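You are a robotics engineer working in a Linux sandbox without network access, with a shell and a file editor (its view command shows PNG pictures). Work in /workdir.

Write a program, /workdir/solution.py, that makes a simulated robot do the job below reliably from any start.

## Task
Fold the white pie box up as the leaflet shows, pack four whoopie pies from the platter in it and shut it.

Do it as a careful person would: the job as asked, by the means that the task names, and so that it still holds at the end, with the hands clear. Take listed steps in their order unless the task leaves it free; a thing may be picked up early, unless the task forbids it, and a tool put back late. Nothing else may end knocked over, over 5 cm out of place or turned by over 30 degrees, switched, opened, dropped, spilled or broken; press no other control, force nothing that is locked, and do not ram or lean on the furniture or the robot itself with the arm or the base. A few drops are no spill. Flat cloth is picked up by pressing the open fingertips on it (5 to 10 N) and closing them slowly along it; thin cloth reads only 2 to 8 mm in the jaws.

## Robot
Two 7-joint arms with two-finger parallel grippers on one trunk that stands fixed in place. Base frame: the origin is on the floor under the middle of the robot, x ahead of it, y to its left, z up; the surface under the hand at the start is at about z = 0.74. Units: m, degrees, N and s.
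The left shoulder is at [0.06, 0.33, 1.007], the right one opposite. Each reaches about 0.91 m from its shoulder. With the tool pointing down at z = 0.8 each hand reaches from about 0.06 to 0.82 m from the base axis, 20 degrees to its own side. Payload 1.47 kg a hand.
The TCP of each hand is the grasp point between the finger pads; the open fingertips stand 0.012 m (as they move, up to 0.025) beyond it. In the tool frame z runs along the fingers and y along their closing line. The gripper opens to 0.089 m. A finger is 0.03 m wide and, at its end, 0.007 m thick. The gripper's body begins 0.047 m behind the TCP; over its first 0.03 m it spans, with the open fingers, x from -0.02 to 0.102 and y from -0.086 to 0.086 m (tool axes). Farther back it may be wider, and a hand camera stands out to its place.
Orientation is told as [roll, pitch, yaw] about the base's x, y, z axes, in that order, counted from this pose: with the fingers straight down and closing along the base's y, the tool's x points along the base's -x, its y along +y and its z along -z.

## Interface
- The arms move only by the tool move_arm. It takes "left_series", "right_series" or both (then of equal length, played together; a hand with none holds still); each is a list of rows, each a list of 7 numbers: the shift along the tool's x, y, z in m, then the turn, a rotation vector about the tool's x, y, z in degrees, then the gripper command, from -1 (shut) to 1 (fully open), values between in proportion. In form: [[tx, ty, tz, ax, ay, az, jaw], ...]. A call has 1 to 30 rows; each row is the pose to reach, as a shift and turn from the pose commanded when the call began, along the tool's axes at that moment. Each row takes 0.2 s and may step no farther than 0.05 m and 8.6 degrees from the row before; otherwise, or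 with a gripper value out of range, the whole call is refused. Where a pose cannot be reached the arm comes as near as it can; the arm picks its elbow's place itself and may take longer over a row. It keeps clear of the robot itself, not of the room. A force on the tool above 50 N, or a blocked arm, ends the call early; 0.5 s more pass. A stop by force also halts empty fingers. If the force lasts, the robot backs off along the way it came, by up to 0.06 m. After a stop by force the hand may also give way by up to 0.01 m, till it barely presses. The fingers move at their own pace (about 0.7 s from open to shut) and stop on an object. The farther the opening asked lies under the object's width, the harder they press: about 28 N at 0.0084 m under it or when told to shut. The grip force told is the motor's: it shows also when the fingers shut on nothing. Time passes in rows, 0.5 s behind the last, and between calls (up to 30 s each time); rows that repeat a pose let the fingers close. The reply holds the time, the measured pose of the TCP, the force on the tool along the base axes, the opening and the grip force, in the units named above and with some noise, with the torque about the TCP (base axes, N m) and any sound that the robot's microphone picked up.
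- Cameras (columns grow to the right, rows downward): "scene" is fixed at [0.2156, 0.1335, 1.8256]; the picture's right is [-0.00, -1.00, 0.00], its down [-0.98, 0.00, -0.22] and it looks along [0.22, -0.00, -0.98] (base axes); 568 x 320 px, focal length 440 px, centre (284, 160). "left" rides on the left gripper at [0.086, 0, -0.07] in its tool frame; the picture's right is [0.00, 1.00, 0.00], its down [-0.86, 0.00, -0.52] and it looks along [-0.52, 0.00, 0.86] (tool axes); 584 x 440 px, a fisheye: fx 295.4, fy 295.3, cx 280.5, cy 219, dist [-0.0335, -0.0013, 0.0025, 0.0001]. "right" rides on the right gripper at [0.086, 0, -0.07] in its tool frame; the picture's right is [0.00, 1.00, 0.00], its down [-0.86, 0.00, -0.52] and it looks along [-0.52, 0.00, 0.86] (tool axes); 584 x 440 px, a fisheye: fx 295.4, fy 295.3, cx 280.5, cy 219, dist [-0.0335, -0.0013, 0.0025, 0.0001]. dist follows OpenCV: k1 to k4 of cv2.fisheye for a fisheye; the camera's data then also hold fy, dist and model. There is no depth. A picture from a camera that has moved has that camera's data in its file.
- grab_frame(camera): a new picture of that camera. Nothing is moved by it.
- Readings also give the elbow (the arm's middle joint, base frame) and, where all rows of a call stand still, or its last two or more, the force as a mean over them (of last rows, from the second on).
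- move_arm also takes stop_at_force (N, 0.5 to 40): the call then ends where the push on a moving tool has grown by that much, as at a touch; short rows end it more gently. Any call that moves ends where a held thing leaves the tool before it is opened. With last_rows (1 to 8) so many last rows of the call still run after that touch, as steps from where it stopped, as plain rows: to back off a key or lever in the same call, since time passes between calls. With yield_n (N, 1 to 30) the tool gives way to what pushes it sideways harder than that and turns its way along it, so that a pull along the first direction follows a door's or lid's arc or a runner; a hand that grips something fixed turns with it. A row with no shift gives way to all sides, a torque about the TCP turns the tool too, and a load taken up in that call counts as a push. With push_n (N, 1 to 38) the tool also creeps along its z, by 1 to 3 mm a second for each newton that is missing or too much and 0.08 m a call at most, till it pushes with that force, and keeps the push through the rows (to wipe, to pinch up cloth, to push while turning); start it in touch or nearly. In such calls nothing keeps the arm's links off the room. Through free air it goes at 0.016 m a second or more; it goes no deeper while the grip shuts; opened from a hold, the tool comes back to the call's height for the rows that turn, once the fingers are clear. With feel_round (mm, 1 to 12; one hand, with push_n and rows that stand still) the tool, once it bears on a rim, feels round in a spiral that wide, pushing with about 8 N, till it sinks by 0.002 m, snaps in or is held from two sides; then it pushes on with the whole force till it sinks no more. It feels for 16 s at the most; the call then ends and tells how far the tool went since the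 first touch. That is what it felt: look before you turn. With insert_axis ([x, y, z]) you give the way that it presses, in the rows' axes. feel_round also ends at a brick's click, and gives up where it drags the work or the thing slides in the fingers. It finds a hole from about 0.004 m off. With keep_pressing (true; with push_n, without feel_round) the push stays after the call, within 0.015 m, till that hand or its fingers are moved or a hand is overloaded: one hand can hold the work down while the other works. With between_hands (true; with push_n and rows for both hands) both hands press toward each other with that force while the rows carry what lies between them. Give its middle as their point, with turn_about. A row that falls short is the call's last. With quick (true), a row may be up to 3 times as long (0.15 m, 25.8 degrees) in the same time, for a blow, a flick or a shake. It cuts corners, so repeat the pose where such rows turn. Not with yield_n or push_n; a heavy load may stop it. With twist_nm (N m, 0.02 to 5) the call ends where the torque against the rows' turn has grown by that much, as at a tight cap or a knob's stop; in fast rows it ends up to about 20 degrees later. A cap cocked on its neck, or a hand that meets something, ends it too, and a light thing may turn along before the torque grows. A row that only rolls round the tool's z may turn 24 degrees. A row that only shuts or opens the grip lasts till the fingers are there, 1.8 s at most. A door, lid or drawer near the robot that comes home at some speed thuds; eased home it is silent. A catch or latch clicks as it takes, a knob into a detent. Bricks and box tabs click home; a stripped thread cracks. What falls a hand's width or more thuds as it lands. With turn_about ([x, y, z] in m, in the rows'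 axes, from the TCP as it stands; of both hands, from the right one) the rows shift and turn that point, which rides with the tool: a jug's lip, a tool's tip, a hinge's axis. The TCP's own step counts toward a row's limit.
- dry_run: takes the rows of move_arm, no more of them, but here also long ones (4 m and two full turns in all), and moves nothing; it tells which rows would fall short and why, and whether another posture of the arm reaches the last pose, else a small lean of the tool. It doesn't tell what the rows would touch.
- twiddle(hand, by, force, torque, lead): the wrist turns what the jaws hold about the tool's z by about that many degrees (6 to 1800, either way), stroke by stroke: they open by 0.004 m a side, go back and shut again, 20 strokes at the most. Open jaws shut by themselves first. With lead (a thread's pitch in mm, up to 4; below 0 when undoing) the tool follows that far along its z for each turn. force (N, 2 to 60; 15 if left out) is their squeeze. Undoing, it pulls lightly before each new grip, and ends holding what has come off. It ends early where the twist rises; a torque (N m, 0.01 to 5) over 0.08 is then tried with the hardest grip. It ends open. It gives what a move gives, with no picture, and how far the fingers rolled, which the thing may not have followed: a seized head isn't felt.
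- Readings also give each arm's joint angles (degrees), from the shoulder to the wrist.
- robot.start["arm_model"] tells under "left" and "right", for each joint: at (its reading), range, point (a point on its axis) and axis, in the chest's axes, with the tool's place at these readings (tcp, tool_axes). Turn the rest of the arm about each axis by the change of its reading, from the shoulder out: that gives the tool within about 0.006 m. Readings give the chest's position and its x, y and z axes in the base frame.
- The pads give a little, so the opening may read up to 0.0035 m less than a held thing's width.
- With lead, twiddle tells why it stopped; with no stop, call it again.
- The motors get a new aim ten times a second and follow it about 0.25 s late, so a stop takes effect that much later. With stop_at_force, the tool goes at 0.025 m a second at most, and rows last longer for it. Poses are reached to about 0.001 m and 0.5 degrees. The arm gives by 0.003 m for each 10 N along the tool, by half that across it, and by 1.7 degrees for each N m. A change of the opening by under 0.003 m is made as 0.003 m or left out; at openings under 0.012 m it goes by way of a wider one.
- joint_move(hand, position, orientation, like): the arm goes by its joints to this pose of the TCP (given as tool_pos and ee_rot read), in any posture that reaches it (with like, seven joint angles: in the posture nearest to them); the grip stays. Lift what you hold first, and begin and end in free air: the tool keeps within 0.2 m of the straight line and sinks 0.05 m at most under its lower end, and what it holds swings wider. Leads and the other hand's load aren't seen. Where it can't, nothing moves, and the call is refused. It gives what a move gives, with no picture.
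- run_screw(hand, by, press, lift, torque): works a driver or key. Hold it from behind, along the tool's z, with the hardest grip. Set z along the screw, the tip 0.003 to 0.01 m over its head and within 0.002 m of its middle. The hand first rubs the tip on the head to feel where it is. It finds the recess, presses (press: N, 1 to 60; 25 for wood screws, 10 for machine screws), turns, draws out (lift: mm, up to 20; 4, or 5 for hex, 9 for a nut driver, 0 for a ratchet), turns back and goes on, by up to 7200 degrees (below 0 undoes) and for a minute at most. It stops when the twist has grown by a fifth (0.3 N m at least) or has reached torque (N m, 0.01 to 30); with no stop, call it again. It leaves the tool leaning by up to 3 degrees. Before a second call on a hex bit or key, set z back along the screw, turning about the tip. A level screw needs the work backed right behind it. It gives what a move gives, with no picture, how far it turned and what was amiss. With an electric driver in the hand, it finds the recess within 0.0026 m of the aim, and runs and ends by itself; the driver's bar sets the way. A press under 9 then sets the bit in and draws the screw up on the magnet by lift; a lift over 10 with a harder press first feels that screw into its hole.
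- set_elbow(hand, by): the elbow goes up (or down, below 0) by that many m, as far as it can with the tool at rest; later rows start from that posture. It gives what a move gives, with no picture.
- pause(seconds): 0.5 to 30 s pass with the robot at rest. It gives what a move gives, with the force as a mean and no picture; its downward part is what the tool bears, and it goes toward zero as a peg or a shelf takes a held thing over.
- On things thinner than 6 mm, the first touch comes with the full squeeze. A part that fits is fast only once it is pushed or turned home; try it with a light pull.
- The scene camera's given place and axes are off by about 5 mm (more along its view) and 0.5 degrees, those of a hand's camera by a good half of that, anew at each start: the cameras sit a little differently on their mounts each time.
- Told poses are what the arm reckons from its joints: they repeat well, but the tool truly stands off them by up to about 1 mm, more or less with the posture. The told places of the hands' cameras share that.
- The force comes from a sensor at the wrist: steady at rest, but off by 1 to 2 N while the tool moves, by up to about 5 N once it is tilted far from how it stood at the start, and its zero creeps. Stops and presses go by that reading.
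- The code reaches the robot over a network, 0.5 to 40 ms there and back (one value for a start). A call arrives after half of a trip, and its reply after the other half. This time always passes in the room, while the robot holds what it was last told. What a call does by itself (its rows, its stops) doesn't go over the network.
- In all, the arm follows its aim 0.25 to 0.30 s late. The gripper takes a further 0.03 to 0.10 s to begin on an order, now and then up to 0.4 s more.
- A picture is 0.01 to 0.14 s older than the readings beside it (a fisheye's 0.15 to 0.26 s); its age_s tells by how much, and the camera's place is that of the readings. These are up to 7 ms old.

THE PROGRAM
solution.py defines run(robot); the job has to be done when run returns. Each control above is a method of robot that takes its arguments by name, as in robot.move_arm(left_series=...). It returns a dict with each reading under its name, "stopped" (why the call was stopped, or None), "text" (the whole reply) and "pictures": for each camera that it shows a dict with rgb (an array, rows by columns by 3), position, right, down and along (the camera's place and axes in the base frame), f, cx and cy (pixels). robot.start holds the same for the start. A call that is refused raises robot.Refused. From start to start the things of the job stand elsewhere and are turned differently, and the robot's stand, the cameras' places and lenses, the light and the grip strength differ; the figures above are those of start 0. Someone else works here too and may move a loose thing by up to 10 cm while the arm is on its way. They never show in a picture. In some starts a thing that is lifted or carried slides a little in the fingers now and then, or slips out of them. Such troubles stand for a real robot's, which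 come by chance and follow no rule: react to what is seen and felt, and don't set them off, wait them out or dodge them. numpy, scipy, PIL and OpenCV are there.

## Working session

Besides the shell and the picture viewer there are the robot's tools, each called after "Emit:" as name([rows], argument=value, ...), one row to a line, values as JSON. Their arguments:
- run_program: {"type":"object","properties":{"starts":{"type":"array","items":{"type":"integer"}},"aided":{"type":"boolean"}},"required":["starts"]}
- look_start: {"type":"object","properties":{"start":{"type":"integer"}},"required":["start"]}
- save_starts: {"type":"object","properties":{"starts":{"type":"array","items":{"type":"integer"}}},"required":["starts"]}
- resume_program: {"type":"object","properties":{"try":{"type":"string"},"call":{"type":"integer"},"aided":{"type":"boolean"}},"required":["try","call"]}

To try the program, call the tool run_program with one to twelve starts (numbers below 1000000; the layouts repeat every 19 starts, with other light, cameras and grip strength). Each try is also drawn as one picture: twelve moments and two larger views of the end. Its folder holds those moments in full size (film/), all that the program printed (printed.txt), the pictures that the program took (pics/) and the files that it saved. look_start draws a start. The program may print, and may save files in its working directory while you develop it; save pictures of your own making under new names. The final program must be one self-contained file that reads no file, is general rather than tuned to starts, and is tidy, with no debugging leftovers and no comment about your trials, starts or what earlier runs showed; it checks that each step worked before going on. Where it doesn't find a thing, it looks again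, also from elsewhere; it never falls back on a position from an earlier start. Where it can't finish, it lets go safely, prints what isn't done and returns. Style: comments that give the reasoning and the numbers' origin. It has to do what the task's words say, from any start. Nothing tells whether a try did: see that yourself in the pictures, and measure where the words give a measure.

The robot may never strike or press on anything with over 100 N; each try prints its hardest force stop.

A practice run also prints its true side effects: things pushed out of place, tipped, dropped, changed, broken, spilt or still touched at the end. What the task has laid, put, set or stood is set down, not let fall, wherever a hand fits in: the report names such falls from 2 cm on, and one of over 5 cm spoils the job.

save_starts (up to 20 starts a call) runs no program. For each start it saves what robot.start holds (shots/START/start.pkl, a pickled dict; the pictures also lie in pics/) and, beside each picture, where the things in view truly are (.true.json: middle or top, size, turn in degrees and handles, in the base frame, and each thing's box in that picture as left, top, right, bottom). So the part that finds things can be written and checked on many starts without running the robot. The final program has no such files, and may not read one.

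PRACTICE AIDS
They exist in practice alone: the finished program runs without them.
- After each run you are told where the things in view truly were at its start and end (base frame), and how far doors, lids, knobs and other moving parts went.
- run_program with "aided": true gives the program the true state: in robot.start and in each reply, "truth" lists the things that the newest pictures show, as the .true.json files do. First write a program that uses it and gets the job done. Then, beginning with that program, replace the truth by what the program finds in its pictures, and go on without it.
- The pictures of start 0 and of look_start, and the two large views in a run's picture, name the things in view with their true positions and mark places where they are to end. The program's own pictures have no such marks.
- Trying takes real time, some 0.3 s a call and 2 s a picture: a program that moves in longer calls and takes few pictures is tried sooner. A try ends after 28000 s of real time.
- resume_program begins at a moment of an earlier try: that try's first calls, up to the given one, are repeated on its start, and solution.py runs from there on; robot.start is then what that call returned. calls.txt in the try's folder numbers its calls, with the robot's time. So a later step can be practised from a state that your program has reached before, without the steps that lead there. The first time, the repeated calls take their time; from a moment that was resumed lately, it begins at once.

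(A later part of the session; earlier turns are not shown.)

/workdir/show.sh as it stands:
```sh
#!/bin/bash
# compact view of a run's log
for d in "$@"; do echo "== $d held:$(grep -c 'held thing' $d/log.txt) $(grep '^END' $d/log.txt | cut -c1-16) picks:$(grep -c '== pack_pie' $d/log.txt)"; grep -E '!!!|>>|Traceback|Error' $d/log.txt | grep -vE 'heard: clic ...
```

Emit:
run_program(starts=[35,37,34,21,25,24,26,28,31], aided=true)

```text
start 35: the program ran to its end; ended at 682 s after 431 calls; force stops 0; side effects: none; picture: runs/047_start35/film.png
truly, at the start (base frame, m): white pie box middle [0.414, 0.165, 0.741], turned 0.0 degrees; whoopie pie middle [0.496, -0.146, 0.766], turned 120.0 degrees; white pie box inside top [0.414, 0.167, 0.743], turned 0.0 degrees; whoopie pie middle [0.384, -0.203, 0.766], turned -20.0 degrees; whoopie pie middle [0.415, -0.116, 0.766], turned -170.0 degrees; whoopie pie middle [0.464, -0.232, 0.766], turned 50.0 degrees; white pie box front wall middle [0.413, 0.043, 0.741], turned to -0.0 degrees (shut 90.0, open 0.0); white pie box right side middle [0.531, 0.164, 0.741], turned to 0.0 degrees (shut 90.0, open 0.0); white pie box wall top middle [0.413, 0.014, 0.741], turned to -0.0 degrees (shut 90.0, open 0.0); white pie box right front ear middle [0.53, 0.042, 0.741], turned to -0.0 degrees (shut 90.0, open 0.0); platter middle [0.44, -0.174, 0.746], turned -20.0 degrees; white pie box inner wall middle [0.413, -0.014, 0.741], turned to 0.0 degrees (shut 90.0, open 0.0); white pie box left side middle [0.297, 0.166, 0.741], turned to 0.0 degrees (shut 90.0, open 0.0); white pie box left front ear middle [0.296, 0.043, 0.741], turned to -0.0 degrees (shut 90.0, open 0.0); white pie box back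 wall middle [0.415, 0.287, 0.741], turned to -0.0 degrees (shut 90.0, open 0.0); white pie box right back ear middle [0.532, 0.286, 0.741], turned to 0.0 degrees (shut 90.0, open 0.0)
truly, at the end (base frame, m): white pie box middle [0.373, 0.125, 0.741], turned 0.0 degrees; white pie box inside top [0.373, 0.127, 0.743], turned 0.0 degrees; white pie box wall top middle [0.372, 0.032, 0.793], turned to 84.2 degrees (shut 90.0, open 0.0); white pie box lid middle [0.373, 0.132, 0.792], turned to 92.6 degrees (shut 90.0, open 0.0); white pie box lid flap middle [0.372, 0.04, 0.771], turned to 87.1 degrees (shut 90.0, open 0.0); white pie box inner wall middle [0.372, 0.036, 0.768], turned to 94.9 degrees (shut 90.0, open 0.0); white pie box front wall middle [0.372, 0.028, 0.767], turned to 89.5 degrees (shut 90.0, open 0.0); white pie box left front ear middle [0.31, 0.032, 0.767], turned to 89.6 degrees (shut 90.0, open 0.0); white pie box back wall middle [0.373, 0.223, 0.767], turned to 87.5 degrees (shut 90.0, open 0.0); white pie box left back ear middle [0.31, 0.219, 0.767], turned to 89.6 degrees (shut 90.0, open 0.0); white pie box left lid wing middle [0.286, 0.129, 0.772], turned to 91.1 degrees (shut 90.0, open 0.0); white pie box right lid wing middle [0.46, 0.129, 0.772], turned to 89.8 degrees (shut 90.0, open 0.0); white pie box left side middle [0.281, 0.126, 0.767], turned to 89.3 degrees (shut 90.0, open 0.0); white pie box right side middle [0.464, 0.125, 0.767], turned to 89.3 degrees (shut 90.0, open 0.0); platter middle [0.44, -0.174, 0.746], turned -20.0 degrees; leaflet middle [0.672, 0.326, 0.873], turned -85.0 degrees
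truly, parts that move: white pie box front wall turns from 90 (shut) to 0 (open) degrees: -0 at the start, -0 to 90.5 on the way, 89.5 at the end; white pie box right side turns from 90 (shut) to 0 (open) degrees: 0 at the start, 0 to 141.8 on the way, 89.3 at the end; white pie box wall top turns from 90 (shut) to 0 (open) degrees: -0 at the start, -0 to 97.3 on the way, 84.2 at the end; white pie box right front ear turns from 90 (shut) to 0 (open) degrees: -0 at the start, -15 to 142.9 on the way, 89.6 at the end; white pie box inner wall turns from 90 (shut) to 0 (open) degrees: 0 at the start, 0 to 109.5 on the way, 94.9 at the end; white pie box left side turns from 90 (shut) to 0 (open) degrees: 0 at the start, 0 to 142.3 on the way, 89.3 at the end; white pie box left front ear turns from 90 (shut) to 0 (open) degrees: -0 at the start, -16.8 to 145.7 on the way, 89.6 at the end; white pie box back wall turns from 90 (shut) to 0 (open) degrees: -0 at the start, -0.2 to 90.5 on the way, 87.5 at the end

start 37: the program ran to its end; ended at 779 s after 488 calls; force stops 0; side effects: none; picture: runs/047_start37/film.png
truly, at the start (base frame, m): white pie box middle [0.373, 0.286, 0.741], turned -17.0 degrees; whoopie pie middle [0.406, -0.194, 0.766], turned -11.0 degrees; white pie box inside top [0.374, 0.287, 0.743], turned -17.0 degrees; whoopie pie middle [0.437, -0.072, 0.766], turned -151.0 degrees; whoopie pie middle [0.482, -0.152, 0.766], turned 59.0 degrees; whoopie pie middle [0.362, -0.114, 0.766], turned -81.0 degrees; platter middle [0.422, -0.133, 0.746], turned -151.0 degrees; white pie box right front ear middle [0.45, 0.134, 0.741], turned to -0.0 degrees (shut 90.0, open 0.0); white pie box front wall middle [0.338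, 0.169, 0.741], turned to -0.0 degrees (shut 90.0, open 0.0); white pie box wall top middle [0.329, 0.141, 0.741], turned to -0.0 degrees (shut 90.0, open 0.0); white pie box right side middle [0.486, 0.252, 0.741], turned to 0.0 degrees (shut 90.0, open 0.0); white pie box inner wall middle [0.321, 0.114, 0.741], turned to 0.0 degrees (shut 90.0, open 0.0); white pie box left front ear middle [0.226, 0.203, 0.741], turned to -0.0 degrees (shut 90.0, open 0.0); leaflet middle [0.734, 0.229, 0.873], turned -75.0 degrees; white pie box right back ear middle [0.521, 0.368, 0.741], turned to 0.0 degrees (shut 90.0, open 0.0); white pie box left side middle [0.261, 0.32, 0.741], turned to 0.0 degrees (shut 90.0, open 0.0)
truly, at the end (base frame, m): white pie box middle [0.403, 0.159, 0.741], turned 1.0 degrees; white pie box inside top [0.403, 0.161, 0.743], turned 1.0 degrees; white pie box wall top middle [0.404, 0.066, 0.793], turned to 89.0 degrees (shut 90.0, open 0.0); white pie box lid middle [0.403, 0.166, 0.793], turned to 92.1 degrees (shut 90.0, open 0.0); white pie box lid flap middle [0.404, 0.074, 0.773], turned to 87.5 degrees (shut 90.0, open 0.0); white pie box inner wall middle [0.404, 0.069, 0.768], turned to 90.2 degrees (shut 90.0, open 0.0); white pie box front wall middle [0.404, 0.062, 0.767], turned to 89.4 degrees (shut 90.0, open 0.0); white pie box left front ear middle [0.341, 0.065, 0.767], turned to 89.6 degrees (shut 90.0, open 0.0); white pie box back wall middle [0.402, 0.257, 0.767], turned to 87.5 degrees (shut 90.0, open 0.0); white pie box left back ear middle [0.339, 0.252, 0.767], turned to 89.4 degrees (shut 90.0, open 0.0); white pie box left lid wing middle [0.317, 0.162, 0.773], turned to 91.5 degrees (shut 90.0, open 0.0);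 white pie box right lid wing middle [0.49, 0.163, 0.773], turned to 90.5 degrees (shut 90.0, open 0.0); white pie box left side middle [0.311, 0.158, 0.767], turned to 89.2 degrees (shut 90.0, open 0.0); white pie box right side middle [0.495, 0.16, 0.767], turned to 89.2 degrees (shut 90.0, open 0.0); platter middle [0.422, -0.133, 0.746], turned -151.0 degrees; leaflet middle [0.734, 0.229, 0.873], turned -75.0 degrees
truly, parts that move: white pie box right front ear turns from 90 (shut) to 0 (open) degrees: -0 at the start, -15 to 146.4 on the way, 89.6 at the end; white pie box front wall turns from 90 (shut) to 0 (open) degrees: -0 at the start, -0 to 90.6 on the way, 89.4 at the end; white pie box wall top turns from 90 (shut) to 0 (open) degrees: -0 at the start, -0 to 97.2 on the way, 89 at the end; white pie box right side turns from 90 (shut) to 0 (open) degrees: 0 at the start, 0 to 141.8 on the way, 89.2 at the end; white pie box inner wall turns from 90 (shut) to 0 (open) degrees: 0 at the start, 0 to 109.7 on the way, 90.2 at the end; white pie box left front ear turns from 90 (shut) to 0 (open) degrees: -0 at the start, -14.9 to 145.1 on the way, 89.6 at the end; white pie box right back ear turns from 90 (shut) to 0 (open) degrees: 0 at the start, -15 to 148.4 on the way, 89.4 at the end; white pie box left side turns from 90 (shut) to 0 (open) degrees: 0 at the start, 0 to 141.7 on the way, 89.2 at the end

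start 34: the program ran to its end; ended at 618 s after 376 calls; force stops 0; side effects: none; picture: runs/047_start34/film.png
truly, at the start (base frame, m): white pie box middle [0.387, 0.213, 0.741], turned -7.0 degrees; whoopie pie middle [0.401, -0.102, 0.766], turned 122.0 degrees; white pie box inside top [0.387, 0.214, 0.743], turned -7.0 degrees; whoopie pie middle [0.309, -0.106, 0.766], turned -88.0 degrees; whoopie pie middle [0.313, -0.192, 0.766], turned -18.0 degrees; whoopie pie middle [0.405, -0.188, 0.766], turned 52.0 degrees; white pie box right side middle [0.503, 0.199, 0.741], turned to 0.0 degrees (shut 90.0, open 0.0); white pie box front wall middle [0.373, 0.091, 0.741], turned to -0.0 degrees (shut 90.0, open 0.0); white pie box right front ear middle [0.489, 0.078, 0.741], turned to -0.0 degrees (shut 90.0, open 0.0); white pie box wall top middle [0.37, 0.063, 0.741], turned to -0.0 degrees (shut 90.0, open 0.0); white pie box back wall middle [0.401, 0.334, 0.741], turned to -0.0 degrees (shut 90.0, open 0.0); white pie box left side middle [0.27, 0.226, 0.741], turned to 0.0 degrees (shut 90.0, open 0.0); white pie box inner wall middle [0.366, 0.034, 0.741], turned to 0.0 degrees (shut 90.0, open 0.0); white pie box right back ear middle [0.517, 0.32, 0.741], turned to 0.0 degrees (shut 90.0, open 0.0); platter middle [0.357, -0.147, 0.746], turned -88.0 degrees; white pie box left front ear middle [0.257, 0.104, 0.741], turned to -0.0 degrees (shut 90.0, open 0.0)
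truly, at the end (base frame, m): white pie box middle [0.407, 0.168, 0.741], turned 1.0 degrees; white pie box inside top [0.407, 0.17, 0.743], turned 1.0 degrees; white pie box wall top middle [0.408, 0.075, 0.793], turned to 85.3 degrees (shut 90.0, open 0.0); white pie box lid middle [0.407, 0.176, 0.792], turned to 92.6 degrees (shut 90.0, open 0.0); white pie box lid flap middle [0.408, 0.083, 0.771], turned to 87.1 degrees (shut 90.0, open 0.0); white pie box inner wall middle [0.408, 0.079, 0.768], turned to 93.8 degrees (shut 90.0, open 0.0); white pie box front wall middle [0.408, 0.072, 0.767], turned to 89.5 degrees (shut 90.0, open 0.0); white pie box left front ear middle [0.345, 0.074, 0.767], turned to 89.6 degrees (shut 90.0, open 0.0); white pie box back wall middle [0.406, 0.266, 0.767], turned to 87.5 degrees (shut 90.0, open 0.0); white pie box left back ear middle [0.343, 0.261, 0.767], turned to 89.6 degrees (shut 90.0, open 0.0); white pie box right lid wing middle [0.494, 0.173, 0.772], turned to 90.4 degrees (shut 90.0, open 0.0); white pie box left lid wing middle [0.321, 0.171, 0.772], turned to 92.0 degrees (shut 90.0, open 0.0); white pie box right side middle [0.499, 0.169, 0.767], turned to 89.3 degrees (shut 90.0, open 0.0); white pie box left side middle [0.315, 0.168, 0.767], turned to 89.3 degrees (shut 90.0, open 0.0); leaflet middle [0.696, 0.299, 0.873], turned -90.0 degrees; platter middle [0.357, -0.147, 0.746], turned -88.0 degrees
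truly, parts that move: white pie box right side turns from 90 (shut) to 0 (open) degrees: 0 at the start, 0 to 141.2 on the way, 89.3 at the end; white pie box front wall turns from 90 (shut) to 0 (open) degrees: -0 at the start, -0 to 90.6 on the way, 89.5 at the end; white pie box right front ear turns from 90 (shut) to 0 (open) degrees: -0 at the start, -13.8 to 144 on the way, 89.6 at the end; white pie box wall top turns from 90 (shut) to 0 (open) degrees: -0 at the start, -0 to 97.2 on the way, 85.3 at the end; white pie box back wall turns from 90 (shut) to 0 (open) degrees: -0 at the start, -0.1 to 90.5 on the way, 87.5 at the end; white pie box left side turns from 90 (shut) to 0 (open) degrees: 0 at the start, 0 to 142.3 on the way, 89.3 at the end; white pie box inner wall turns from 90 (shut) to 0 (open) degrees: 0 at the start, 0 to 109.4 on the way, 93.8 at the end; white pie box right back ear turns from 90 (shut) to 0 (open) degrees: 0 at the start, -13.8 to 152.2 on the way, 89.6 at the end

start 21: the program ran to its end; ended at 654 s after 408 calls; force stops 0; side effects: none; picture: runs/047_start21/film.png
truly, at the start (base frame, m): white pie box middle [0.391, 0.222, 0.741], turned 20.0 degrees; whoopie pie middle [0.46, -0.125, 0.766], turned -58.0 degrees; white pie box inside top [0.391, 0.224, 0.743], turned 20.0 degrees; whoopie pie middle [0.583, -0.15, 0.766], turned 82.0 degrees; whoopie pie middle [0.505, -0.198, 0.766], turned 12.0 degrees; whoopie pie middle [0.538, -0.077, 0.766], turned 152.0 degrees; leaflet middle [0.687, 0.251, 0.873], turned -88.0 degrees; white pie box right side middle [0.502, 0.262, 0.741], turned to 0.0 degrees (shut 90.0, open 0.0); white pie box right front ear middle [0.543, 0.147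, 0.741], turned to -0.0 degrees (shut 90.0, open 0.0); white pie box right back ear middle [0.46, 0.376, 0.741], turned to 0.0 degrees (shut 90.0, open 0.0); white pie box front wall middle [0.433, 0.107, 0.741], turned to -0.0 degrees (shut 90.0, open 0.0); platter middle [0.522, -0.137, 0.746], turned -58.0 degrees; white pie box wall top middle [0.442, 0.08, 0.741], turned to -0.0 degrees (shut 90.0, open 0.0); white pie box inner wall middle [0.452, 0.053, 0.741], turned to 0.0 degrees (shut 90.0, open 0.0); white pie box back wall middle [0.35, 0.337, 0.741], turned to -0.0 degrees (shut 90.0, open 0.0); white pie box left side middle [0.281, 0.183, 0.741], turned to 0.0 degrees (shut 90.0, open 0.0)
truly, at the end (base frame, m): white pie box middle [0.405, 0.152, 0.741], turned 0.0 degrees; white pie box inside top [0.405, 0.154, 0.743], turned 0.0 degrees; white pie box wall top middle [0.405, 0.059, 0.793], turned to 83.8 degrees (shut 90.0, open 0.0); white pie box lid middle [0.405, 0.159, 0.792], turned to 92.8 degrees (shut 90.0, open 0.0); white pie box lid flap middle [0.405, 0.067, 0.77], turned to 86.9 degrees (shut 90.0, open 0.0); white pie box inner wall middle [0.405, 0.063, 0.768], turned to 95.4 degrees (shut 90.0, open 0.0); white pie box front wall middle [0.405, 0.056, 0.767], turned to 89.5 degrees (shut 90.0, open 0.0); white pie box left front ear middle [0.343, 0.059, 0.767], turned to 89.6 degrees (shut 90.0, open 0.0); white pie box back wall middle [0.404, 0.25, 0.767], turned to 87.6 degrees (shut 90.0, open 0.0); white pie box left back ear middle [0.341, 0.245, 0.767], turned to 89.6 degrees (shut 90.0, open 0.0); white pie box right lid wing middle [0.492, 0.157, 0.772], turned to 89.7 degrees (shut 90.0, open 0.0); white pie box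 left lid wing middle [0.319, 0.156, 0.772], turned to 92.4 degrees (shut 90.0, open 0.0); white pie box right side middle [0.497, 0.153, 0.767], turned to 89.3 degrees (shut 90.0, open 0.0); white pie box left side middle [0.313, 0.152, 0.767], turned to 89.3 degrees (shut 90.0, open 0.0); leaflet middle [0.687, 0.251, 0.873], turned -88.0 degrees; platter middle [0.522, -0.137, 0.746], turned -58.0 degrees
truly, parts that move: white pie box right side turns from 90 (shut) to 0 (open) degrees: 0 at the start, 0 to 141.6 on the way, 89.3 at the end; white pie box right front ear turns from 90 (shut) to 0 (open) degrees: -0 at the start, -14.6 to 145 on the way, 89.6 at the end; white pie box right back ear turns from 90 (shut) to 0 (open) degrees: 0 at the start, -14.6 to 150.6 on the way, 89.6 at the end; white pie box front wall turns from 90 (shut) to 0 (open) degrees: -0 at the start, -0 to 90.5 on the way, 89.5 at the end; white pie box wall top turns from 90 (shut) to 0 (open) degrees: -0 at the start, -0 to 96.8 on the way, 83.8 at the end; white pie box inner wall turns from 90 (shut) to 0 (open) degrees: 0 at the start, 0 to 109.6 on the way, 95.4 at the end; white pie box back wall turns from 90 (shut) to 0 (open) degrees: -0 at the start, -0.6 to 90.5 on the way, 87.6 at the end; white pie box left side turns from 90 (shut) to 0 (open) degrees: 0 at the start, 0 to 141.6 on the way, 89.3 at the end

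start 25: the program ran to its end; ended at 618 s after 377 calls; force stops 0; side effects: none; picture: runs/047_start25/film.png
truly, at the start (base frame, m): white pie box middle [0.363, 0.136, 0.741], turned 11.0 degrees; whoopie pie middle [0.49, -0.15, 0.766], turned 144.0 degrees; white pie box inside top [0.363, 0.137, 0.743], turned 11.0 degrees; whoopie pie middle [0.497, -0.242, 0.766], turned 74.0 degrees; whoopie pie middle [0.405, -0.156, 0.766], turned -146.0 degrees; whoopie pie middle [0.411, -0.248, 0.766], turned 4.0 degrees; platter middle [0.451, -0.199, 0.746], turned 4.0 degrees; white pie box front wall middle [0.386, 0.015, 0.741], turned to -0.0 degrees (shut 90.0, open 0.0); white pie box right side middle [0.478, 0.158, 0.741], turned to 0.0 degrees (shut 90.0, open 0.0); white pie box left side middle [0.248, 0.113, 0.741], turned to 0.0 degrees (shut 90.0, open 0.0); white pie box wall top middle [0.392, -0.013, 0.741], turned to -0.0 degrees (shut 90.0, open 0.0); white pie box back wall middle [0.34, 0.256, 0.741], turned to -0.0 degrees (shut 90.0, open 0.0); white pie box right front ear middle [0.501, 0.037, 0.741], turned to -0.0 degrees (shut 90.0, open 0.0); white pie box inner wall middle [0.397, -0.041, 0.741], turned to 0.0 degrees (shut 90.0, open 0.0); white pie box left front ear middle [0.272, -0.007, 0.741], turned to -0.0 degrees (shut 90.0, open 0.0); white pie box right back ear middle [0.455, 0.277, 0.741], turned to 0.0 degrees (shut 90.0, open 0.0)
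truly, at the end (base frame, m): white pie box middle [0.424, 0.125, 0.741], turned 0.0 degrees; white pie box inside top [0.424, 0.127, 0.743], turned 0.0 degrees; white pie box wall top middle [0.424, 0.032, 0.793], turned to 86.5 degrees (shut 90.0, open 0.0); white pie box lid middle [0.425, 0.132, 0.792], turned to 92.9 degrees (shut 90.0, open 0.0); white pie box lid flap middle [0.424, 0.04, 0.77], turned to 86.9 degrees (shut 90.0, open 0.0); white pie box inner wall middle [0.424, 0.035, 0.768], turned to 92.6 degrees (shut 90.0, open 0.0); white pie box front wall middle [0.424, 0.028, 0.767], turned to 89.4 degrees (shut 90.0, open 0.0); white pie box left front ear middle [0.362, 0.032, 0.767], turned to 89.6 degrees (shut 90.0, open 0.0); white pie box back wall middle [0.425, 0.223, 0.767], turned to 87.6 degrees (shut 90.0, open 0.0); white pie box left back ear middle [0.362, 0.219, 0.767], turned to 89.6 degrees (shut 90.0, open 0.0); white pie box right lid wing middle [0.511, 0.129, 0.772], turned to 90.3 degrees (shut 90.0, open 0.0); white pie box left lid wing middle [0.338, 0.129, 0.772], turned to 91.5 degrees (shut 90.0, open 0.0); white pie box right side middle [0.516, 0.125, 0.767], turned to 89.3 degrees (shut 90.0, open 0.0); white pie box left side middle [0.333, 0.126, 0.767], turned to 89.3 degrees (shut 90.0, open 0.0); leaflet middle [0.69, 0.188, 0.873], turned -99.0 degrees; platter middle [0.451, -0.199, 0.746], turned 4.0 degrees
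truly, parts that move: white pie box front wall turns from 90 (shut) to 0 (open) degrees: -0 at the start, -0 to 90.6 on the way, 89.4 at the end; white pie box right side turns from 90 (shut) to 0 (open) degrees: 0 at the start, 0 to 141.3 on the way, 89.3 at the end; white pie box left side turns from 90 (shut) to 0 (open) degrees: 0 at the start, 0 to 142 on the way, 89.3 at the end; white pie box wall top turns from 90 (shut) to 0 (open) degrees: -0 at the start, -0 to 97.1 on the way, 86.5 at the end; white pie box back wall turns from 90 (shut) to 0 (open) degrees: -0 at the start, -0.3 to 90.5 on the way, 87.6 at the end; white pie box right front ear turns from 90 (shut) to 0 (open) degrees: -0 at the start, -14 to 143.3 on the way, 89.6 at the end; white pie box inner wall turns from 90 (shut) to 0 (open) degrees: 0 at the start, 0 to 109.2 on the way, 92.6 at the end; white pie box left front ear turns from 90 (shut) to 0 (open) degrees: -0 at the start, -16.2 to 147.6 on the way, 89.6 at the end

start 24: the program ran to its end; ended at 602 s after 377 calls; force stops 0; side effects: none; picture: runs/047_start24/film.png
truly, at the start (base frame, m): white pie box middle [0.464, 0.189, 0.741], turned -18.0 degrees; whoopie pie middle [0.43, -0.15, 0.766], turned 76.0 degrees; white pie box inside top [0.464, 0.191, 0.743], turned -18.0 degrees; whoopie pie middle [0.31, -0.113, 0.766], turned -64.0 degrees; whoopie pie middle [0.347, -0.19, 0.766], turned 6.0 degrees; whoopie pie middle [0.392, -0.072, 0.766], turned 146.0 degrees; white pie box back wall middle [0.502, 0.306, 0.741], turned to -0.0 degrees (shut 90.0, open 0.0); white pie box right side middle [0.575, 0.153, 0.741], turned to 0.0 degrees (shut 90.0, open 0.0); white pie box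 right back ear middle [0.613, 0.269, 0.741], turned to 0.0 degrees (shut 90.0, open 0.0); white pie box left side middle [0.352, 0.226, 0.741], turned to 0.0 degrees (shut 90.0, open 0.0); white pie box front wall middle [0.425, 0.073, 0.741], turned to -0.0 degrees (shut 90.0, open 0.0); white pie box left back ear middle [0.39, 0.341, 0.741], turned to 0.0 degrees (shut 90.0, open 0.0); leaflet middle [0.74, 0.252, 0.873], turned -103.0 degrees; white pie box wall top middle [0.416, 0.046, 0.741], turned to -0.0 degrees (shut 90.0, open 0.0); white pie box right front ear middle [0.537, 0.036, 0.741], turned to -0.0 degrees (shut 90.0, open 0.0); platter middle [0.37, -0.131, 0.746], turned -64.0 degrees
truly, at the end (base frame, m): white pie box middle [0.422, 0.127, 0.741], turned 0.0 degrees; white pie box inside top [0.422, 0.129, 0.743], turned 0.0 degrees; white pie box wall top middle [0.422, 0.034, 0.793], turned to 87.3 degrees (shut 90.0, open 0.0); white pie box lid middle [0.422, 0.134, 0.792], turned to 93.0 degrees (shut 90.0, open 0.0); white pie box lid flap middle [0.422, 0.042, 0.769], turned to 86.7 degrees (shut 90.0, open 0.0); white pie box inner wall middle [0.422, 0.038, 0.768], turned to 91.9 degrees (shut 90.0, open 0.0); white pie box front wall middle [0.422, 0.031, 0.767], turned to 89.4 degrees (shut 90.0, open 0.0); white pie box left front ear middle [0.359, 0.034, 0.767], turned to 89.6 degrees (shut 90.0, open 0.0); white pie box back wall middle [0.422, 0.225, 0.767], turned to 87.6 degrees (shut 90.0, open 0.0); white pie box left back ear middle [0.359, 0.221, 0.767], turned to 89.5 degrees (shut 90.0, open 0.0); white pie box right lid wing middle [0.509, 0.131, 0.771], turned to 90.2 degrees (shut 90.0, open 0.0); white pie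 box left lid wing middle [0.335, 0.131, 0.771], turned to 91.3 degrees (shut 90.0, open 0.0); white pie box right side middle [0.514, 0.127, 0.767], turned to 89.4 degrees (shut 90.0, open 0.0); white pie box left side middle [0.33, 0.127, 0.767], turned to 89.4 degrees (shut 90.0, open 0.0); platter middle [0.37, -0.131, 0.746], turned -64.0 degrees; leaflet middle [0.74, 0.252, 0.873], turned -103.0 degrees
truly, parts that move: white pie box back wall turns from 90 (shut) to 0 (open) degrees: -0 at the start, -0.1 to 90.5 on the way, 87.6 at the end; white pie box right side turns from 90 (shut) to 0 (open) degrees: 0 at the start, 0 to 141.9 on the way, 89.4 at the end; white pie box right back ear turns from 90 (shut) to 0 (open) degrees: 0 at the start, -15.9 to 145.3 on the way, 89.6 at the end; white pie box left side turns from 90 (shut) to 0 (open) degrees: 0 at the start, 0 to 142 on the way, 89.4 at the end; white pie box front wall turns from 90 (shut) to 0 (open) degrees: -0 at the start, -0 to 90.6 on the way, 89.4 at the end; white pie box left back ear turns from 90 (shut) to 0 (open) degrees: 0 at the start, -16.1 to 150.5 on the way, 89.5 at the end; white pie box wall top turns from 90 (shut) to 0 (open) degrees: -0 at the start, -0 to 97.5 on the way, 87.3 at the end; white pie box right front ear turns from 90 (shut) to 0 (open) degrees: -0 at the start, -15.9 to 144.8 on the way, 89.6 at the end

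start 26: the program ran to its end; ended at 640 s after 389 calls; force stops 0; side effects: none; picture: runs/047_start26/film.png
truly, at the start (base frame, m): white pie box middle [0.48, 0.09, 0.741], turned -9.0 degrees; whoopie pie middle [0.526, -0.239, 0.766], turned 172.0 degrees; white pie box inside top [0.481, 0.092, 0.743], turned -9.0 degrees; whoopie pie middle [0.536, -0.364, 0.766], turned 32.0 degrees; whoopie pie middle [0.469, -0.311, 0.766], turned -38.0 degrees; whoopie pie middle [0.593, -0.292, 0.766], turned 102.0 degrees; white pie box right side middle [0.596, 0.072, 0.741], turned to 0.0 degrees (shut 90.0, open 0.0); white pie box back wall middle [0.499, 0.211, 0.741], turned to -0.0 degrees (shut 90.0, open 0.0); white pie box right back ear middle [0.615, 0.192, 0.741], turned to 0.0 degrees (shut 90.0, open 0.0); white pie box front wall middle [0.461, -0.03, 0.741], turned to -0.0 degrees (shut 90.0, open 0.0); white pie box left side middle [0.365, 0.109, 0.741], turned to 0.0 degrees (shut 90.0, open 0.0); white pie box right front ear middle [0.577, -0.049, 0.741], turned to -0.0 degrees (shut 90.0, open 0.0); platter middle [0.531, -0.301, 0.746], turned -38.0 degrees; white pie box wall top middle [0.456, -0.059, 0.741], turned to -0.0 degrees (shut 90.0, open 0.0); white pie box left back ear middle [0.384, 0.229, 0.741], turned to 0.0 degrees (shut 90.0, open 0.0); white pie box inner wall middle [0.452, -0.087, 0.741], turned to 0.0 degrees (shut 90.0, open 0.0)
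truly, at the end (base frame, m): white pie box middle [0.437, 0.128, 0.741], turned 0.0 degrees; white pie box inside top [0.437, 0.13, 0.743], turned 0.0 degrees; white pie box wall top middle [0.437, 0.035, 0.793], turned to 85.3 degrees (shut 90.0, open 0.0); white pie box lid middle [0.437, 0.135, 0.793], turned to 92.4 degrees (shut 90.0, open 0.0); white pie box lid flap middle [0.437, 0.043, 0.772], turned to 87.3 degrees (shut 90.0, open 0.0); white pie box inner wall middle [0.437, 0.038, 0.768], turned to 93.9 degrees (shut 90.0, open 0.0); white pie box front wall middle [0.437, 0.031, 0.767], turned to 89.5 degrees (shut 90.0, open 0.0); white pie box left front ear middle [0.374, 0.035, 0.767], turned to 89.6 degrees (shut 90.0, open 0.0); white pie box back wall middle [0.438, 0.226, 0.767], turned to 87.5 degrees (shut 90.0, open 0.0); white pie box left back ear middle [0.375, 0.222, 0.767], turned to 89.6 degrees (shut 90.0, open 0.0); white pie box right lid wing middle [0.524, 0.131, 0.773], turned to 90.3 degrees (shut 90.0, open 0.0); white pie box left lid wing middle [0.351, 0.132, 0.773], turned to 92.2 degrees (shut 90.0, open 0.0); white pie box right side middle [0.529, 0.128, 0.767], turned to 89.3 degrees (shut 90.0, open 0.0); white pie box left side middle [0.345, 0.129, 0.767], turned to 89.3 degrees (shut 90.0, open 0.0); leaflet middle [0.817, 0.109, 0.873], turned -95.0 degrees; platter middle [0.531, -0.301, 0.746], turned -38.0 degrees
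truly, parts that move: white pie box right side turns from 90 (shut) to 0 (open) degrees: 0 at the start, 0 to 142.1 on the way, 89.3 at the end; white pie box back wall turns from 90 (shut) to 0 (open) degrees: -0 at the start, -0.2 to 90.5 on the way, 87.5 at the end; white pie box right back ear turns from 90 (shut) to 0 (open) degrees: 0 at the start, -16.3 to 144.3 on the way, 89.6 at the end; white pie box front wall turns from 90 (shut) to 0 (open) degrees: -0 at the start, -0 to 90.6 on the way, 89.5 at the end; white pie box left side turns from 90 (shut) to 0 (open) degrees: 0 at the start, 0 to 142.2 on the way, 89.3 at the end; white pie box right front ear turns from 90 (shut) to 0 (open) degrees: -0 at the start, -16.3 to 143.8 on the way, 89.6 at the end; white pie box wall top turns from 90 (shut) to 0 (open) degrees: -0 at the start, -0 to 97.1 on the way, 85.3 at the end; white pie box left back ear turns from 90 (shut) to 0 (open) degrees: 0 at the start, -16.7 to 150.7 on the way, 89.6 at the end

start 28: the program ran to its end; ended at 610 s after 379 calls; force stops 0; side effects: none; picture: runs/047_start28/film.png
truly, at the start (base frame, m): white pie box middle [0.414, 0.171, 0.741], turned -3.0 degrees; whoopie pie middle [0.495, -0.088, 0.766], turned -125.0 degrees; white pie box inside top [0.414, 0.173, 0.743], turned -3.0 degrees; whoopie pie middle [0.586, -0.08, 0.766], turned 165.0 degrees; whoopie pie middle [0.594, -0.165, 0.766], turned 95.0 degrees; whoopie pie middle [0.502, -0.173, 0.766], turned -55.0 degrees; white pie box right side middle [0.531, 0.165, 0.741], turned to 0.0 degrees (shut 90.0, open 0.0); white pie box front wall middle [0.407, 0.049, 0.741], turned to -0.0 degrees (shut 90.0, open 0.0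); white pie box back wall middle [0.42, 0.293, 0.741], turned to -0.0 degrees (shut 90.0, open 0.0); white pie box left side middle [0.297, 0.178, 0.741], turned to 0.0 degrees (shut 90.0, open 0.0); white pie box wall top middle [0.405, 0.02, 0.741], turned to -0.0 degrees (shut 90.0, open 0.0); white pie box right front ear middle [0.524, 0.043, 0.741], turned to -0.0 degrees (shut 90.0, open 0.0); platter middle [0.544, -0.127, 0.746], turned 95.0 degrees; white pie box right back ear middle [0.537, 0.287, 0.741], turned to 0.0 degrees (shut 90.0, open 0.0); white pie box inner wall middle [0.404, -0.008, 0.741], turned to 0.0 degrees (shut 90.0, open 0.0); white pie box left front ear middle [0.29, 0.055, 0.741], turned to -0.0 degrees (shut 90.0, open 0.0)
truly, at the end (base frame, m): white pie box middle [0.426, 0.127, 0.741], turned 0.0 degrees; white pie box inside top [0.426, 0.129, 0.743], turned 0.0 degrees; white pie box wall top middle [0.425, 0.033, 0.793], turned to 83.9 degrees (shut 90.0, open 0.0); white pie box lid middle [0.426, 0.134, 0.792], turned to 92.8 degrees (shut 90.0, open 0.0); white pie box lid flap middle [0.425, 0.042, 0.77], turned to 87.0 degrees (shut 90.0, open 0.0); white pie box inner wall middle [0.425, 0.037, 0.768], turned to 95.3 degrees (shut 90.0, open 0.0); white pie box front wall middle [0.425, 0.03, 0.767], turned to 89.5 degrees (shut 90.0, open 0.0); white pie box left front ear middle [0.363, 0.034, 0.767], turned to 89.6 degrees (shut 90.0, open 0.0); white pie box back wall middle [0.426, 0.225, 0.767], turned to 87.6 degrees (shut 90.0, open 0.0); white pie box left back ear middle [0.363, 0.221, 0.767], turned to 89.6 degrees (shut 90.0, open 0.0); white pie box left lid wing middle [0.339, 0.131, 0.772], turned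 to 92.0 degrees (shut 90.0, open 0.0); white pie box right lid wing middle [0.513, 0.13, 0.772], turned to 90.1 degrees (shut 90.0, open 0.0); white pie box left side middle [0.334, 0.127, 0.767], turned to 89.3 degrees (shut 90.0, open 0.0); white pie box right side middle [0.518, 0.126, 0.767], turned to 89.3 degrees (shut 90.0, open 0.0); platter middle [0.544, -0.127, 0.746], turned 95.0 degrees; leaflet middle [0.731, 0.342, 0.873], turned -93.0 degrees
truly, parts that move: white pie box right side turns from 90 (shut) to 0 (open) degrees: 0 at the start, 0 to 141.6 on the way, 89.3 at the end; white pie box front wall turns from 90 (shut) to 0 (open) degrees: -0 at the start, -0 to 90.6 on the way, 89.5 at the end; white pie box back wall turns from 90 (shut) to 0 (open) degrees: -0 at the start, -0.2 to 90.5 on the way, 87.6 at the end; white pie box left side turns from 90 (shut) to 0 (open) degrees: 0 at the start, 0 to 142.4 on the way, 89.3 at the end; white pie box wall top turns from 90 (shut) to 0 (open) degrees: -0 at the start, -0 to 97.2 on the way, 83.9 at the end; white pie box right front ear turns from 90 (shut) to 0 (open) degrees: -0 at the start, -14.5 to 142 on the way, 89.6 at the end; white pie box right back ear turns from 90 (shut) to 0 (open) degrees: 0 at the start, -14.5 to 147.2 on the way, 89.6 at the end; white pie box inner wall turns from 90 (shut) to 0 (open) degrees: 0 at the start, 0 to 109.1 on the way, 95.3 at the end

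start 31: the program ran to its end; ended at 622 s after 379 calls; force stops 0; side effects: none; picture: runs/047_start31/film.png
truly, at the start (base frame, m): white pie box middle [0.414, 0.116, 0.741], turned -30.0 degrees; whoopie pie middle [0.462, -0.196, 0.766], turned 172.0 degrees; white pie box inside top [0.415, 0.117, 0.743], turned -30.0 degrees; whoopie pie middle [0.389, -0.241, 0.766], turned -118.0 degrees; whoopie pie middle [0.437, -0.319, 0.766], turned 32.0 degrees; whoopie pie middle [0.51, -0.274, 0.766], turned 102.0 degrees; platter middle [0.449, -0.258, 0.746], turned 32.0 degrees; white pie box front wall middle [0.353, 0.01, 0.741], turned to -0.0 degrees (shut 90.0, open 0.0); white pie box wall top middle [0.338, -0.015, 0.741], turned to -0.0 degrees (shut 90.0, open 0.0); white pie box inner wall middle [0.324, -0.039, 0.741], turned to 0.0 degrees (shut 90.0, open 0.0); white pie box right side middle [0.516, 0.057, 0.741], turned to 0.0 degrees (shut 90.0, open 0.0); white pie box right front ear middle [0.454, -0.049, 0.741], turned to -0.0 degrees (shut 90.0, open 0.0); white pie box left side middle [0.313, 0.175, 0.741], turned to 0.0 degrees (shut 90.0, open 0.0); white pie box left front ear middle [0.252, 0.069, 0.741], turned to -0.0 degrees (shut 90.0, open 0.0); white pie box back wall middle [0.476, 0.222, 0.741], turned to -0.0 degrees (shut 90.0, open 0.0); white pie box right back ear middle [0.577, 0.162, 0.741], turned to 0.0 degrees (shut 90.0, open 0.0)
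truly, at the end (base frame, m): white pie box middle [0.427, 0.126, 0.741], turned 0.0 degrees; white pie box inside top [0.427, 0.127, 0.743], turned 0.0 degrees; white pie box wall top middle [0.427, 0.032, 0.793], turned to 84.7 degrees (shut 90.0, open 0.0); white pie box lid middle [0.427, 0.133, 0.792], turned to 92.9 degrees (shut 90.0, open 0.0); white pie box lid flap middle [0.427, 0.041, 0.77], turned to 86.9 degrees (shut 90.0, open 0.0); white pie box inner wall middle [0.427, 0.036, 0.768], turned to 94.5 degrees (shut 90.0, open 0.0); white pie box front wall middle [0.427, 0.029, 0.767], turned to 89.5 degrees (shut 90.0, open 0.0); white pie box left front ear middle [0.364, 0.032, 0.767], turned to 89.6 degrees (shut 90.0, open 0.0); white pie box back wall middle [0.427, 0.223, 0.767], turned to 87.6 degrees (shut 90.0, open 0.0); white pie box left back ear middle [0.363, 0.219, 0.767], turned to 89.6 degrees (shut 90.0, open 0.0); white pie box left lid wing middle [0.34, 0.13, 0.772], turned to 91.7 degrees (shut 90.0, open 0.0); white pie box right lid wing middle [0.514, 0.13, 0.772], turned to 89.7 degrees (shut 90.0, open 0.0); white pie box left side middle [0.335, 0.126, 0.767], turned to 89.3 degrees (shut 90.0, open 0.0); white pie box right side middle [0.518, 0.126, 0.767], turned to 89.3 degrees (shut 90.0, open 0.0); leaflet middle [0.755, 0.149, 0.873], turned -101.0 degrees; platter middle [0.449, -0.258, 0.746], turned 32.0 degrees
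truly, parts that move: white pie box front wall turns from 90 (shut) to 0 (open) degrees: -0 at the start, -0 to 90.6 on the way, 89.5 at the end; white pie box wall top turns from 90 (shut) to 0 (open) degrees: -0 at the start, -0 to 97.1 on the way, 84.7 at the end; white pie box inner wall turns from 90 (shut) to 0 (open) degrees: 0 at the start, 0 to 109.3 on the way, 94.5 at the end; white pie box right side turns from 90 (shut) to 0 (open) degrees: 0 at the start, 0 to 141.9 on the way, 89.3 at the end; white pie box right front ear turns from 90 (shut) to 0 (open) degrees: -0 at the start, -15.7 to 145 on the way, 89.6 at the end; white pie box left side turns from 90 (shut) to 0 (open) degrees: 0 at the start, 0 to 141.9 on the way, 89.3 at the end; white pie box left front ear turns from 90 (shut) to 0 (open) degrees: -0 at the start, -15.8 to 146.7 on the way, 89.6 at the end; white pie box back wall turns from 90 (shut) to 0 (open) degrees: -0 at the start, -0.1 to 90.5 on the way, 87.6 at the end
```

```bash
cd /workdir; ./show.sh runs/047_*; for d in runs/047_*; do echo $d $(grep -E '== slide' $d/log.txt | cut -c10-60 | tr '\n' ' '); done
```

```text
== runs/047_start21 held:3 END 408 653.8 {' picks:4
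!!! While trying to raise the far side: the box does not seem to be where it was seen.
== runs/047_start24 held:1 END 377 601.5 {' picks:4
== runs/047_start25 held:3 END 377 617.9 {' picks:4
== runs/047_start26 held:4 END 389 640.2 {' picks:4
!!! While trying to fold the flap in: the box does not seem to be where it was seen.
== runs/047_start28 held:3 END 379 609.8 {' picks:4
== runs/047_start31 held:3 END 379 621.8 {' picks:4
== runs/047_start34 held:1 END 376 618.4 {' picks:4
== runs/047_start35 held:10 END 431 681.8 {' picks:6
== runs/047_start37 held:4 END 488 779.2 {' picks:5
runs/047_start21 blank call 11 8 [390. 250. 4.] tray call 156 9 [405. 160. 0.]
runs/047_start24 blank call 11 9 [425. 260. 0.] tray call 152 13 [425. 130. 0.]
runs/047_start25 blank call 11 12 [390. 250. 4.] tray call 151 12 [425. 130. 0.]
runs/047_start26 blank call 11 18 [435. 260. 0.] tray call 153 12 [435. 130. 0.]
runs/047_start28 blank call 11 10 [430. 260. 0.] tray call 152 13 [425. 130. 0.]
runs/047_start31 blank call 11 15 [440. 260. 0.] tray call 153 12 [430. 130. 0.]
runs/047_start34 blank call 11 6 [395. 250. 4.] tray call 151 8 [410. 170. 0.]
runs/047_start35 blank call 11 9 [385. 250. 4.] tray call 153 12 [415. 130. 0.] tray call 208 5 [375. 130. 0.]
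runs/047_start37 blank call 11 11 [410. 260. 4.] blank call 22 3 [410. 260. 4.] tray call 204 9 [405. 170. 0.]
```

```bash
cd /workdir && grep -E '==|LOOK|!!!' runs/047_start37/log.txt | sed -E 's/ J \[.*//' | cut -c1-230 | head -70
```

```text
== raise_side -1 call 11
== slide_blank call 11 11 [410. 260.   4.]
#22 LOOK q 0.98 [399.9 264.6  -2. ] err [-0.5  1.3  0.1] {} clicks 0 t27 
== slide_blank call 22 3 [410. 260.   4.]
#33 LOOK q 0.93 [406.5 260.7   2.3] err [-0.2  1.7  0.3] {} clicks 0 t38 
#55 LOOK q 0.98 [406.  260.3   2.3] err [-0.4  1.7  0.1] {'near side': (81, 80.7)} clicks 0 t78 
== raise_side 1 call 55
#77 LOOK q 0.94 [406.1 261.1   2.4] err [-0.3  1.7  0.3] {'far side': (80, 80.8)} clicks 0 t122 
== fold_ears front call 77
#96 LOOK q 0.96 [406.6 260.4   2.5] err [0.  1.6 0.2] {'near side': (81, 76.4), 'near front ear': (82, 81.6), 'far front ear': (83, 82.4)} clicks 0 t159 
== raise_front call 96
#116 LOOK q 0.9 [405.4 259.    2.2] err [-1.2  0.4  0.1] {'front wall': (45, 39.1), 'near side': (80, 76.4)} clicks 0 t191 
== roll_front call 116
#162 LOOK q 0.97 [405.4 258.8   2.6] err [0.3 0.1 0.2] {'front wall': (92, 89.4), 'wall top': (30, 86.5), 'inner wall': (52, 92.6), 'near side': (90, 89.0), 'near front ear': (86, 89.6), 'far side': (89, None), 'far front ear': (8
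== roll_front call 162
#204 LOOK q 0.98 [404.5 257.    2.8] err [ 0.2 -0.3  0.1] {'front wall': (90, 89.4), 'wall top': (82, 90.2), 'inner wall': (94, 89.0), 'near side': (90, 89.2), 'near front ear': (90, 89.6), 'far side': (90, None), 'far front ear':
== fold_ears back call 204
== slide_tray call 204 9 [405. 170.   0.]
#215 LOOK q 0.97 [404.8 168.8   0.4] err [ 0.2 -0.6  0.1] {'wall top': (82, 89.1), 'inner wall': (94, 90.1)} clicks 2 t337 
#234 LOOK q 0.97 [404.7 168.9   0.4] err [ 0.1 -0.1  0.3] {'wall top': (82, 89.1), 'inner wall': (94, 90.1), 'near back ear': (84, 86.4), 'far back ear': (76, 83.6)} clicks 2 t371 
== crease_wing -1 call 234
#259 LOOK q 0.97 [403.8 167.4   0.5] err [-0.6  0.   0.2] {'wall top': (82, 89.1), 'inner wall': (94, 90.1), 'near wing': (91, 92.2), 'far back ear': (76, 83.6)} clicks 2 t417 
== crease_wing 1 call 259
#282 LOOK q 0.97 [403.8 166.2   0.6] err [-0.  -0.6 -0.1] {'wall top': (82, 89.1), 'inner wall': (94, 90.1), 'far back ear': (75, 83.6), 'far wing': (92, 93.2)} clicks 2 t462 
== crease_flap call 282
#303 LOOK q 0.97 [403.5 166.1   0.6] err [-0.5 -0.2  0. ] {'wall top': (82, 89.1), 'inner wall': (94, 90.1), 'flap': (50, None), 'far back ear': (75, 83.6)} clicks 2 t498 
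== raise_lid call 303
#326 LOOK q 0.91 [403.1 166.    0.6] err [-0.2  0.3  0.3] {'wall top': (82, 89.1), 'inner wall': (94, 90.1), 'back wall': (27, 27.3), 'flap': (48, 44.8)} clicks 2 t536 [(-1, -360, 26), (31, -238, 26), (76, -319, 26), (-44, -280, 2
== pack_pie call 326
#344 LOOK q 0.89 [402.7 165.7   0.6] err [-0.6  0.   0.3] {'wall top': (82, 89.1), 'inner wall': (94, 90.1)} clicks 2 t559 [(0, -360, 26), (31, -237, 26), (76, -318, 26), (-43, -279, 26)]
== pack_pie call 344
#362 LOOK q 0.89 [402.3 165.8   0.5] err [-1.   0.2  0.2] {'wall top': (82, 89.1), 'inner wall': (94, 90.1)} clicks 2 t585 [(39, 35, 17), (-43, -279, 26), (77, -319, 26), (1, -360, 26)]
== pack_pie call 362
#379 LOOK q 0.89 [402.2 165.7   0.4] err [-1.2  0.   0.1] {'wall top': (82, 89.1), 'inner wall': (94, 90.1)} clicks 2 t608 [(39, 35, 17), (-33, 35, 17), (77, -318, 26), (1, -360, 26)]
== pack_pie call 379
#397 LOOK q 0.89 [402.1 165.6   0.5] err [-1.2 -0.1  0.2] {'wall top': (81, 89.1), 'inner wall': (94, 90.1)} clicks 2 t633 [(39, 35, 17), (-33, 35, 17), (40, -37, 17), (1, -360, 26)]
== pack_pie call 397
#414 LOOK q 0.89 [401.9 165.7   0.4] err [-1.4  0.   0.1] {'wall top': (81, 89.1), 'inner wall': (94, 90.1)} clicks 2 t657 [(39, 35, 17), (-33, 35, 17), (40, -37, 17), (-32, -37, 17)]
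== shut call 414
#453 LOOK q 0.77 [400.9 162.6   0.5] err [-2.5 -0.8  0.2] {'front wall': (93, 89.4), 'wall top': (81, 89.0), 'inner wall': (94, 90.2), 'back wall': (85, 87.5), 'lid': (81, 92.1), 'flap': (87, 87.5), 'near back ear': (90, None), 'n
== shut call 453
#488 LOOK q 0.91 [401.7 157.7   0.6] err [-1.3 -1.3  0. ] {'wall top': (81, 89.0), 'inner wall': (94, 90.2), 'back wall': (84, 87.5), 'lid': (90, 92.1), 'flap': (90, 87.5), 'near back ear': (90, 89.4), 'near wing': (92, 91.5), 'fa
!!! The box is folded, holds four pies and is shut.
```

```bash
cd /workdir && sed -n '/== pack_pie/,/== shut/p' runs/047_start35/log.txt | grep -E '==|held|:119[3-9]<|:120[0-1]<' | cut -c1-130; for n in 21 26; do grep -B3 -A3 '!!! While' runs/047_start$n/log.txt | sed -E 's/ J \[.*//' | cut -c1-200; done
```

```text
== pack_pie call 286
     #287 t470 pack_pie:1197<carry_out:1303 | l [  0.5 259.1 274.5] F[-0.4 -0.2  0.1] w88.3 g0.1 j7 -140 e1271 
   >> 294 ['stopped in row 3 (right hand): the held thing left the tool; the commanded pose is now the measured one']
== pack_pie call 304
     #305 t494 pack_pie:1197<carry_out:1303 | l [  0.4 259.1 274.9] F[-0.5 -0.2  0.4] w88.3 g0.1 j7 -140 e1271 
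== pack_pie call 321
     #322 t518 pack_pie:1197<carry_out:1303 | l [  0.  258.8 274.7] F[-0.4 -0.1  0.1] w88.3 g0.1 j7 -140 e1271 
   >> 328 ['stopped in row 4 (right hand): the held thing left the tool; the commanded pose is now the measured one']
   >> 329 ['stopped in row 1 (right hand): the held thing left the tool; the commanded pose is now the measured one']
   >> 331 ['stopped in row 3 (right hand): the held thing left the tool; the commanded pose is now the measured one']
== pack_pie call 341
     #342 t547 pack_pie:1197<carry_out:1303 | l [  0.3 259.4 274.3] F[-0.9 -0.1  0.1] w88.3 g0.1 j7 -140 e1271 
== pack_pie call 358
     #359 t571 pack_pie:1197<carry_out:1303 | l [ -0.9 259.7 275.4] F[ 0.  -0.6  0. ] w88.3 g0.0 j7 -140 e1270 
   >> 365 ['stopped in row 4 (right hand): the held thing left the tool; the commanded pose is now the measured one']
   >> 366 ['stopped in row 1 (right hand): the held thing left the tool; the commanded pose is now the measured one']
== pack_pie call 377
     #378 t598 pack_pie:1197<carry_out:1303 | l [  0.3 259.  274.9] F[-0.5 -0.4  0. ] w88.3 g0.2 j7 -140 e1271 
   >> 384 ['stopped in row 4 (right hand): the held thing left the tool; the commanded pose is now the measured one']
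   >> 385 ['stopped in row 1 (right hand): the held thing left the tool; the commanded pose is now the measured one']
== shut call 396
== raise_side 1 call 44
     #45 t71 approach:752<raise_side:999 | l [168.8   0.4  79.4] F[-0.1  0.2 -0.1] w40.3 g0.0 j7 -175 e1276 
   confirm q 0.82 [-0.4 -7.9  0. ]
!!! While trying to raise the far side: the box does not seem to be where it was seen.
#51 LOOK q 0.84 [388.6 247.8   8.6] err [-0.3  2.5  0.2] {'far side': (0, None)} clicks 0 t76 
== raise_side 1 call 51
     #52 t79 approach:752<raise_side:999 | l [168.9   0.5  79.8] F[0.3 0.1 0.1] w40.0 g0.0 j7 -176 e1276 
     #233 t396 crease_flap:1127<carry_out:1303 | l [ -1.3 180.9 254.7] F[-0.2 -0.   0.4] w88.7 g0.1 j7 87 e1300 
     #234 t399 approach:752<crease_flap:1129 | l [ -0.3 399.8  80. ] F[-0.2 -0.4  0.1] w40.3 g0.0 j7 67 e1296 
   confirm q 0.80 [-6.3 -1.1 -1. ]
!!! While trying to fold the flap in: the box does not seem to be where it was seen.
#241 LOOK q 0.97 [437.2 131.2  -0.5] err [ 0.2  1.2 -0.5] {'wall top': (91, 85.3), 'inner wall': (102, 93.8), 'flap': (0, None)} clicks 2 t405 
== crease_flap call 241
     #242 t408 crease_flap:1127<carry_out:1303 | l [ -1.4 180.  255.4] F[-0.2 -0.1 -0.1] w88.7 g0.1 j7 25 e1301 
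```

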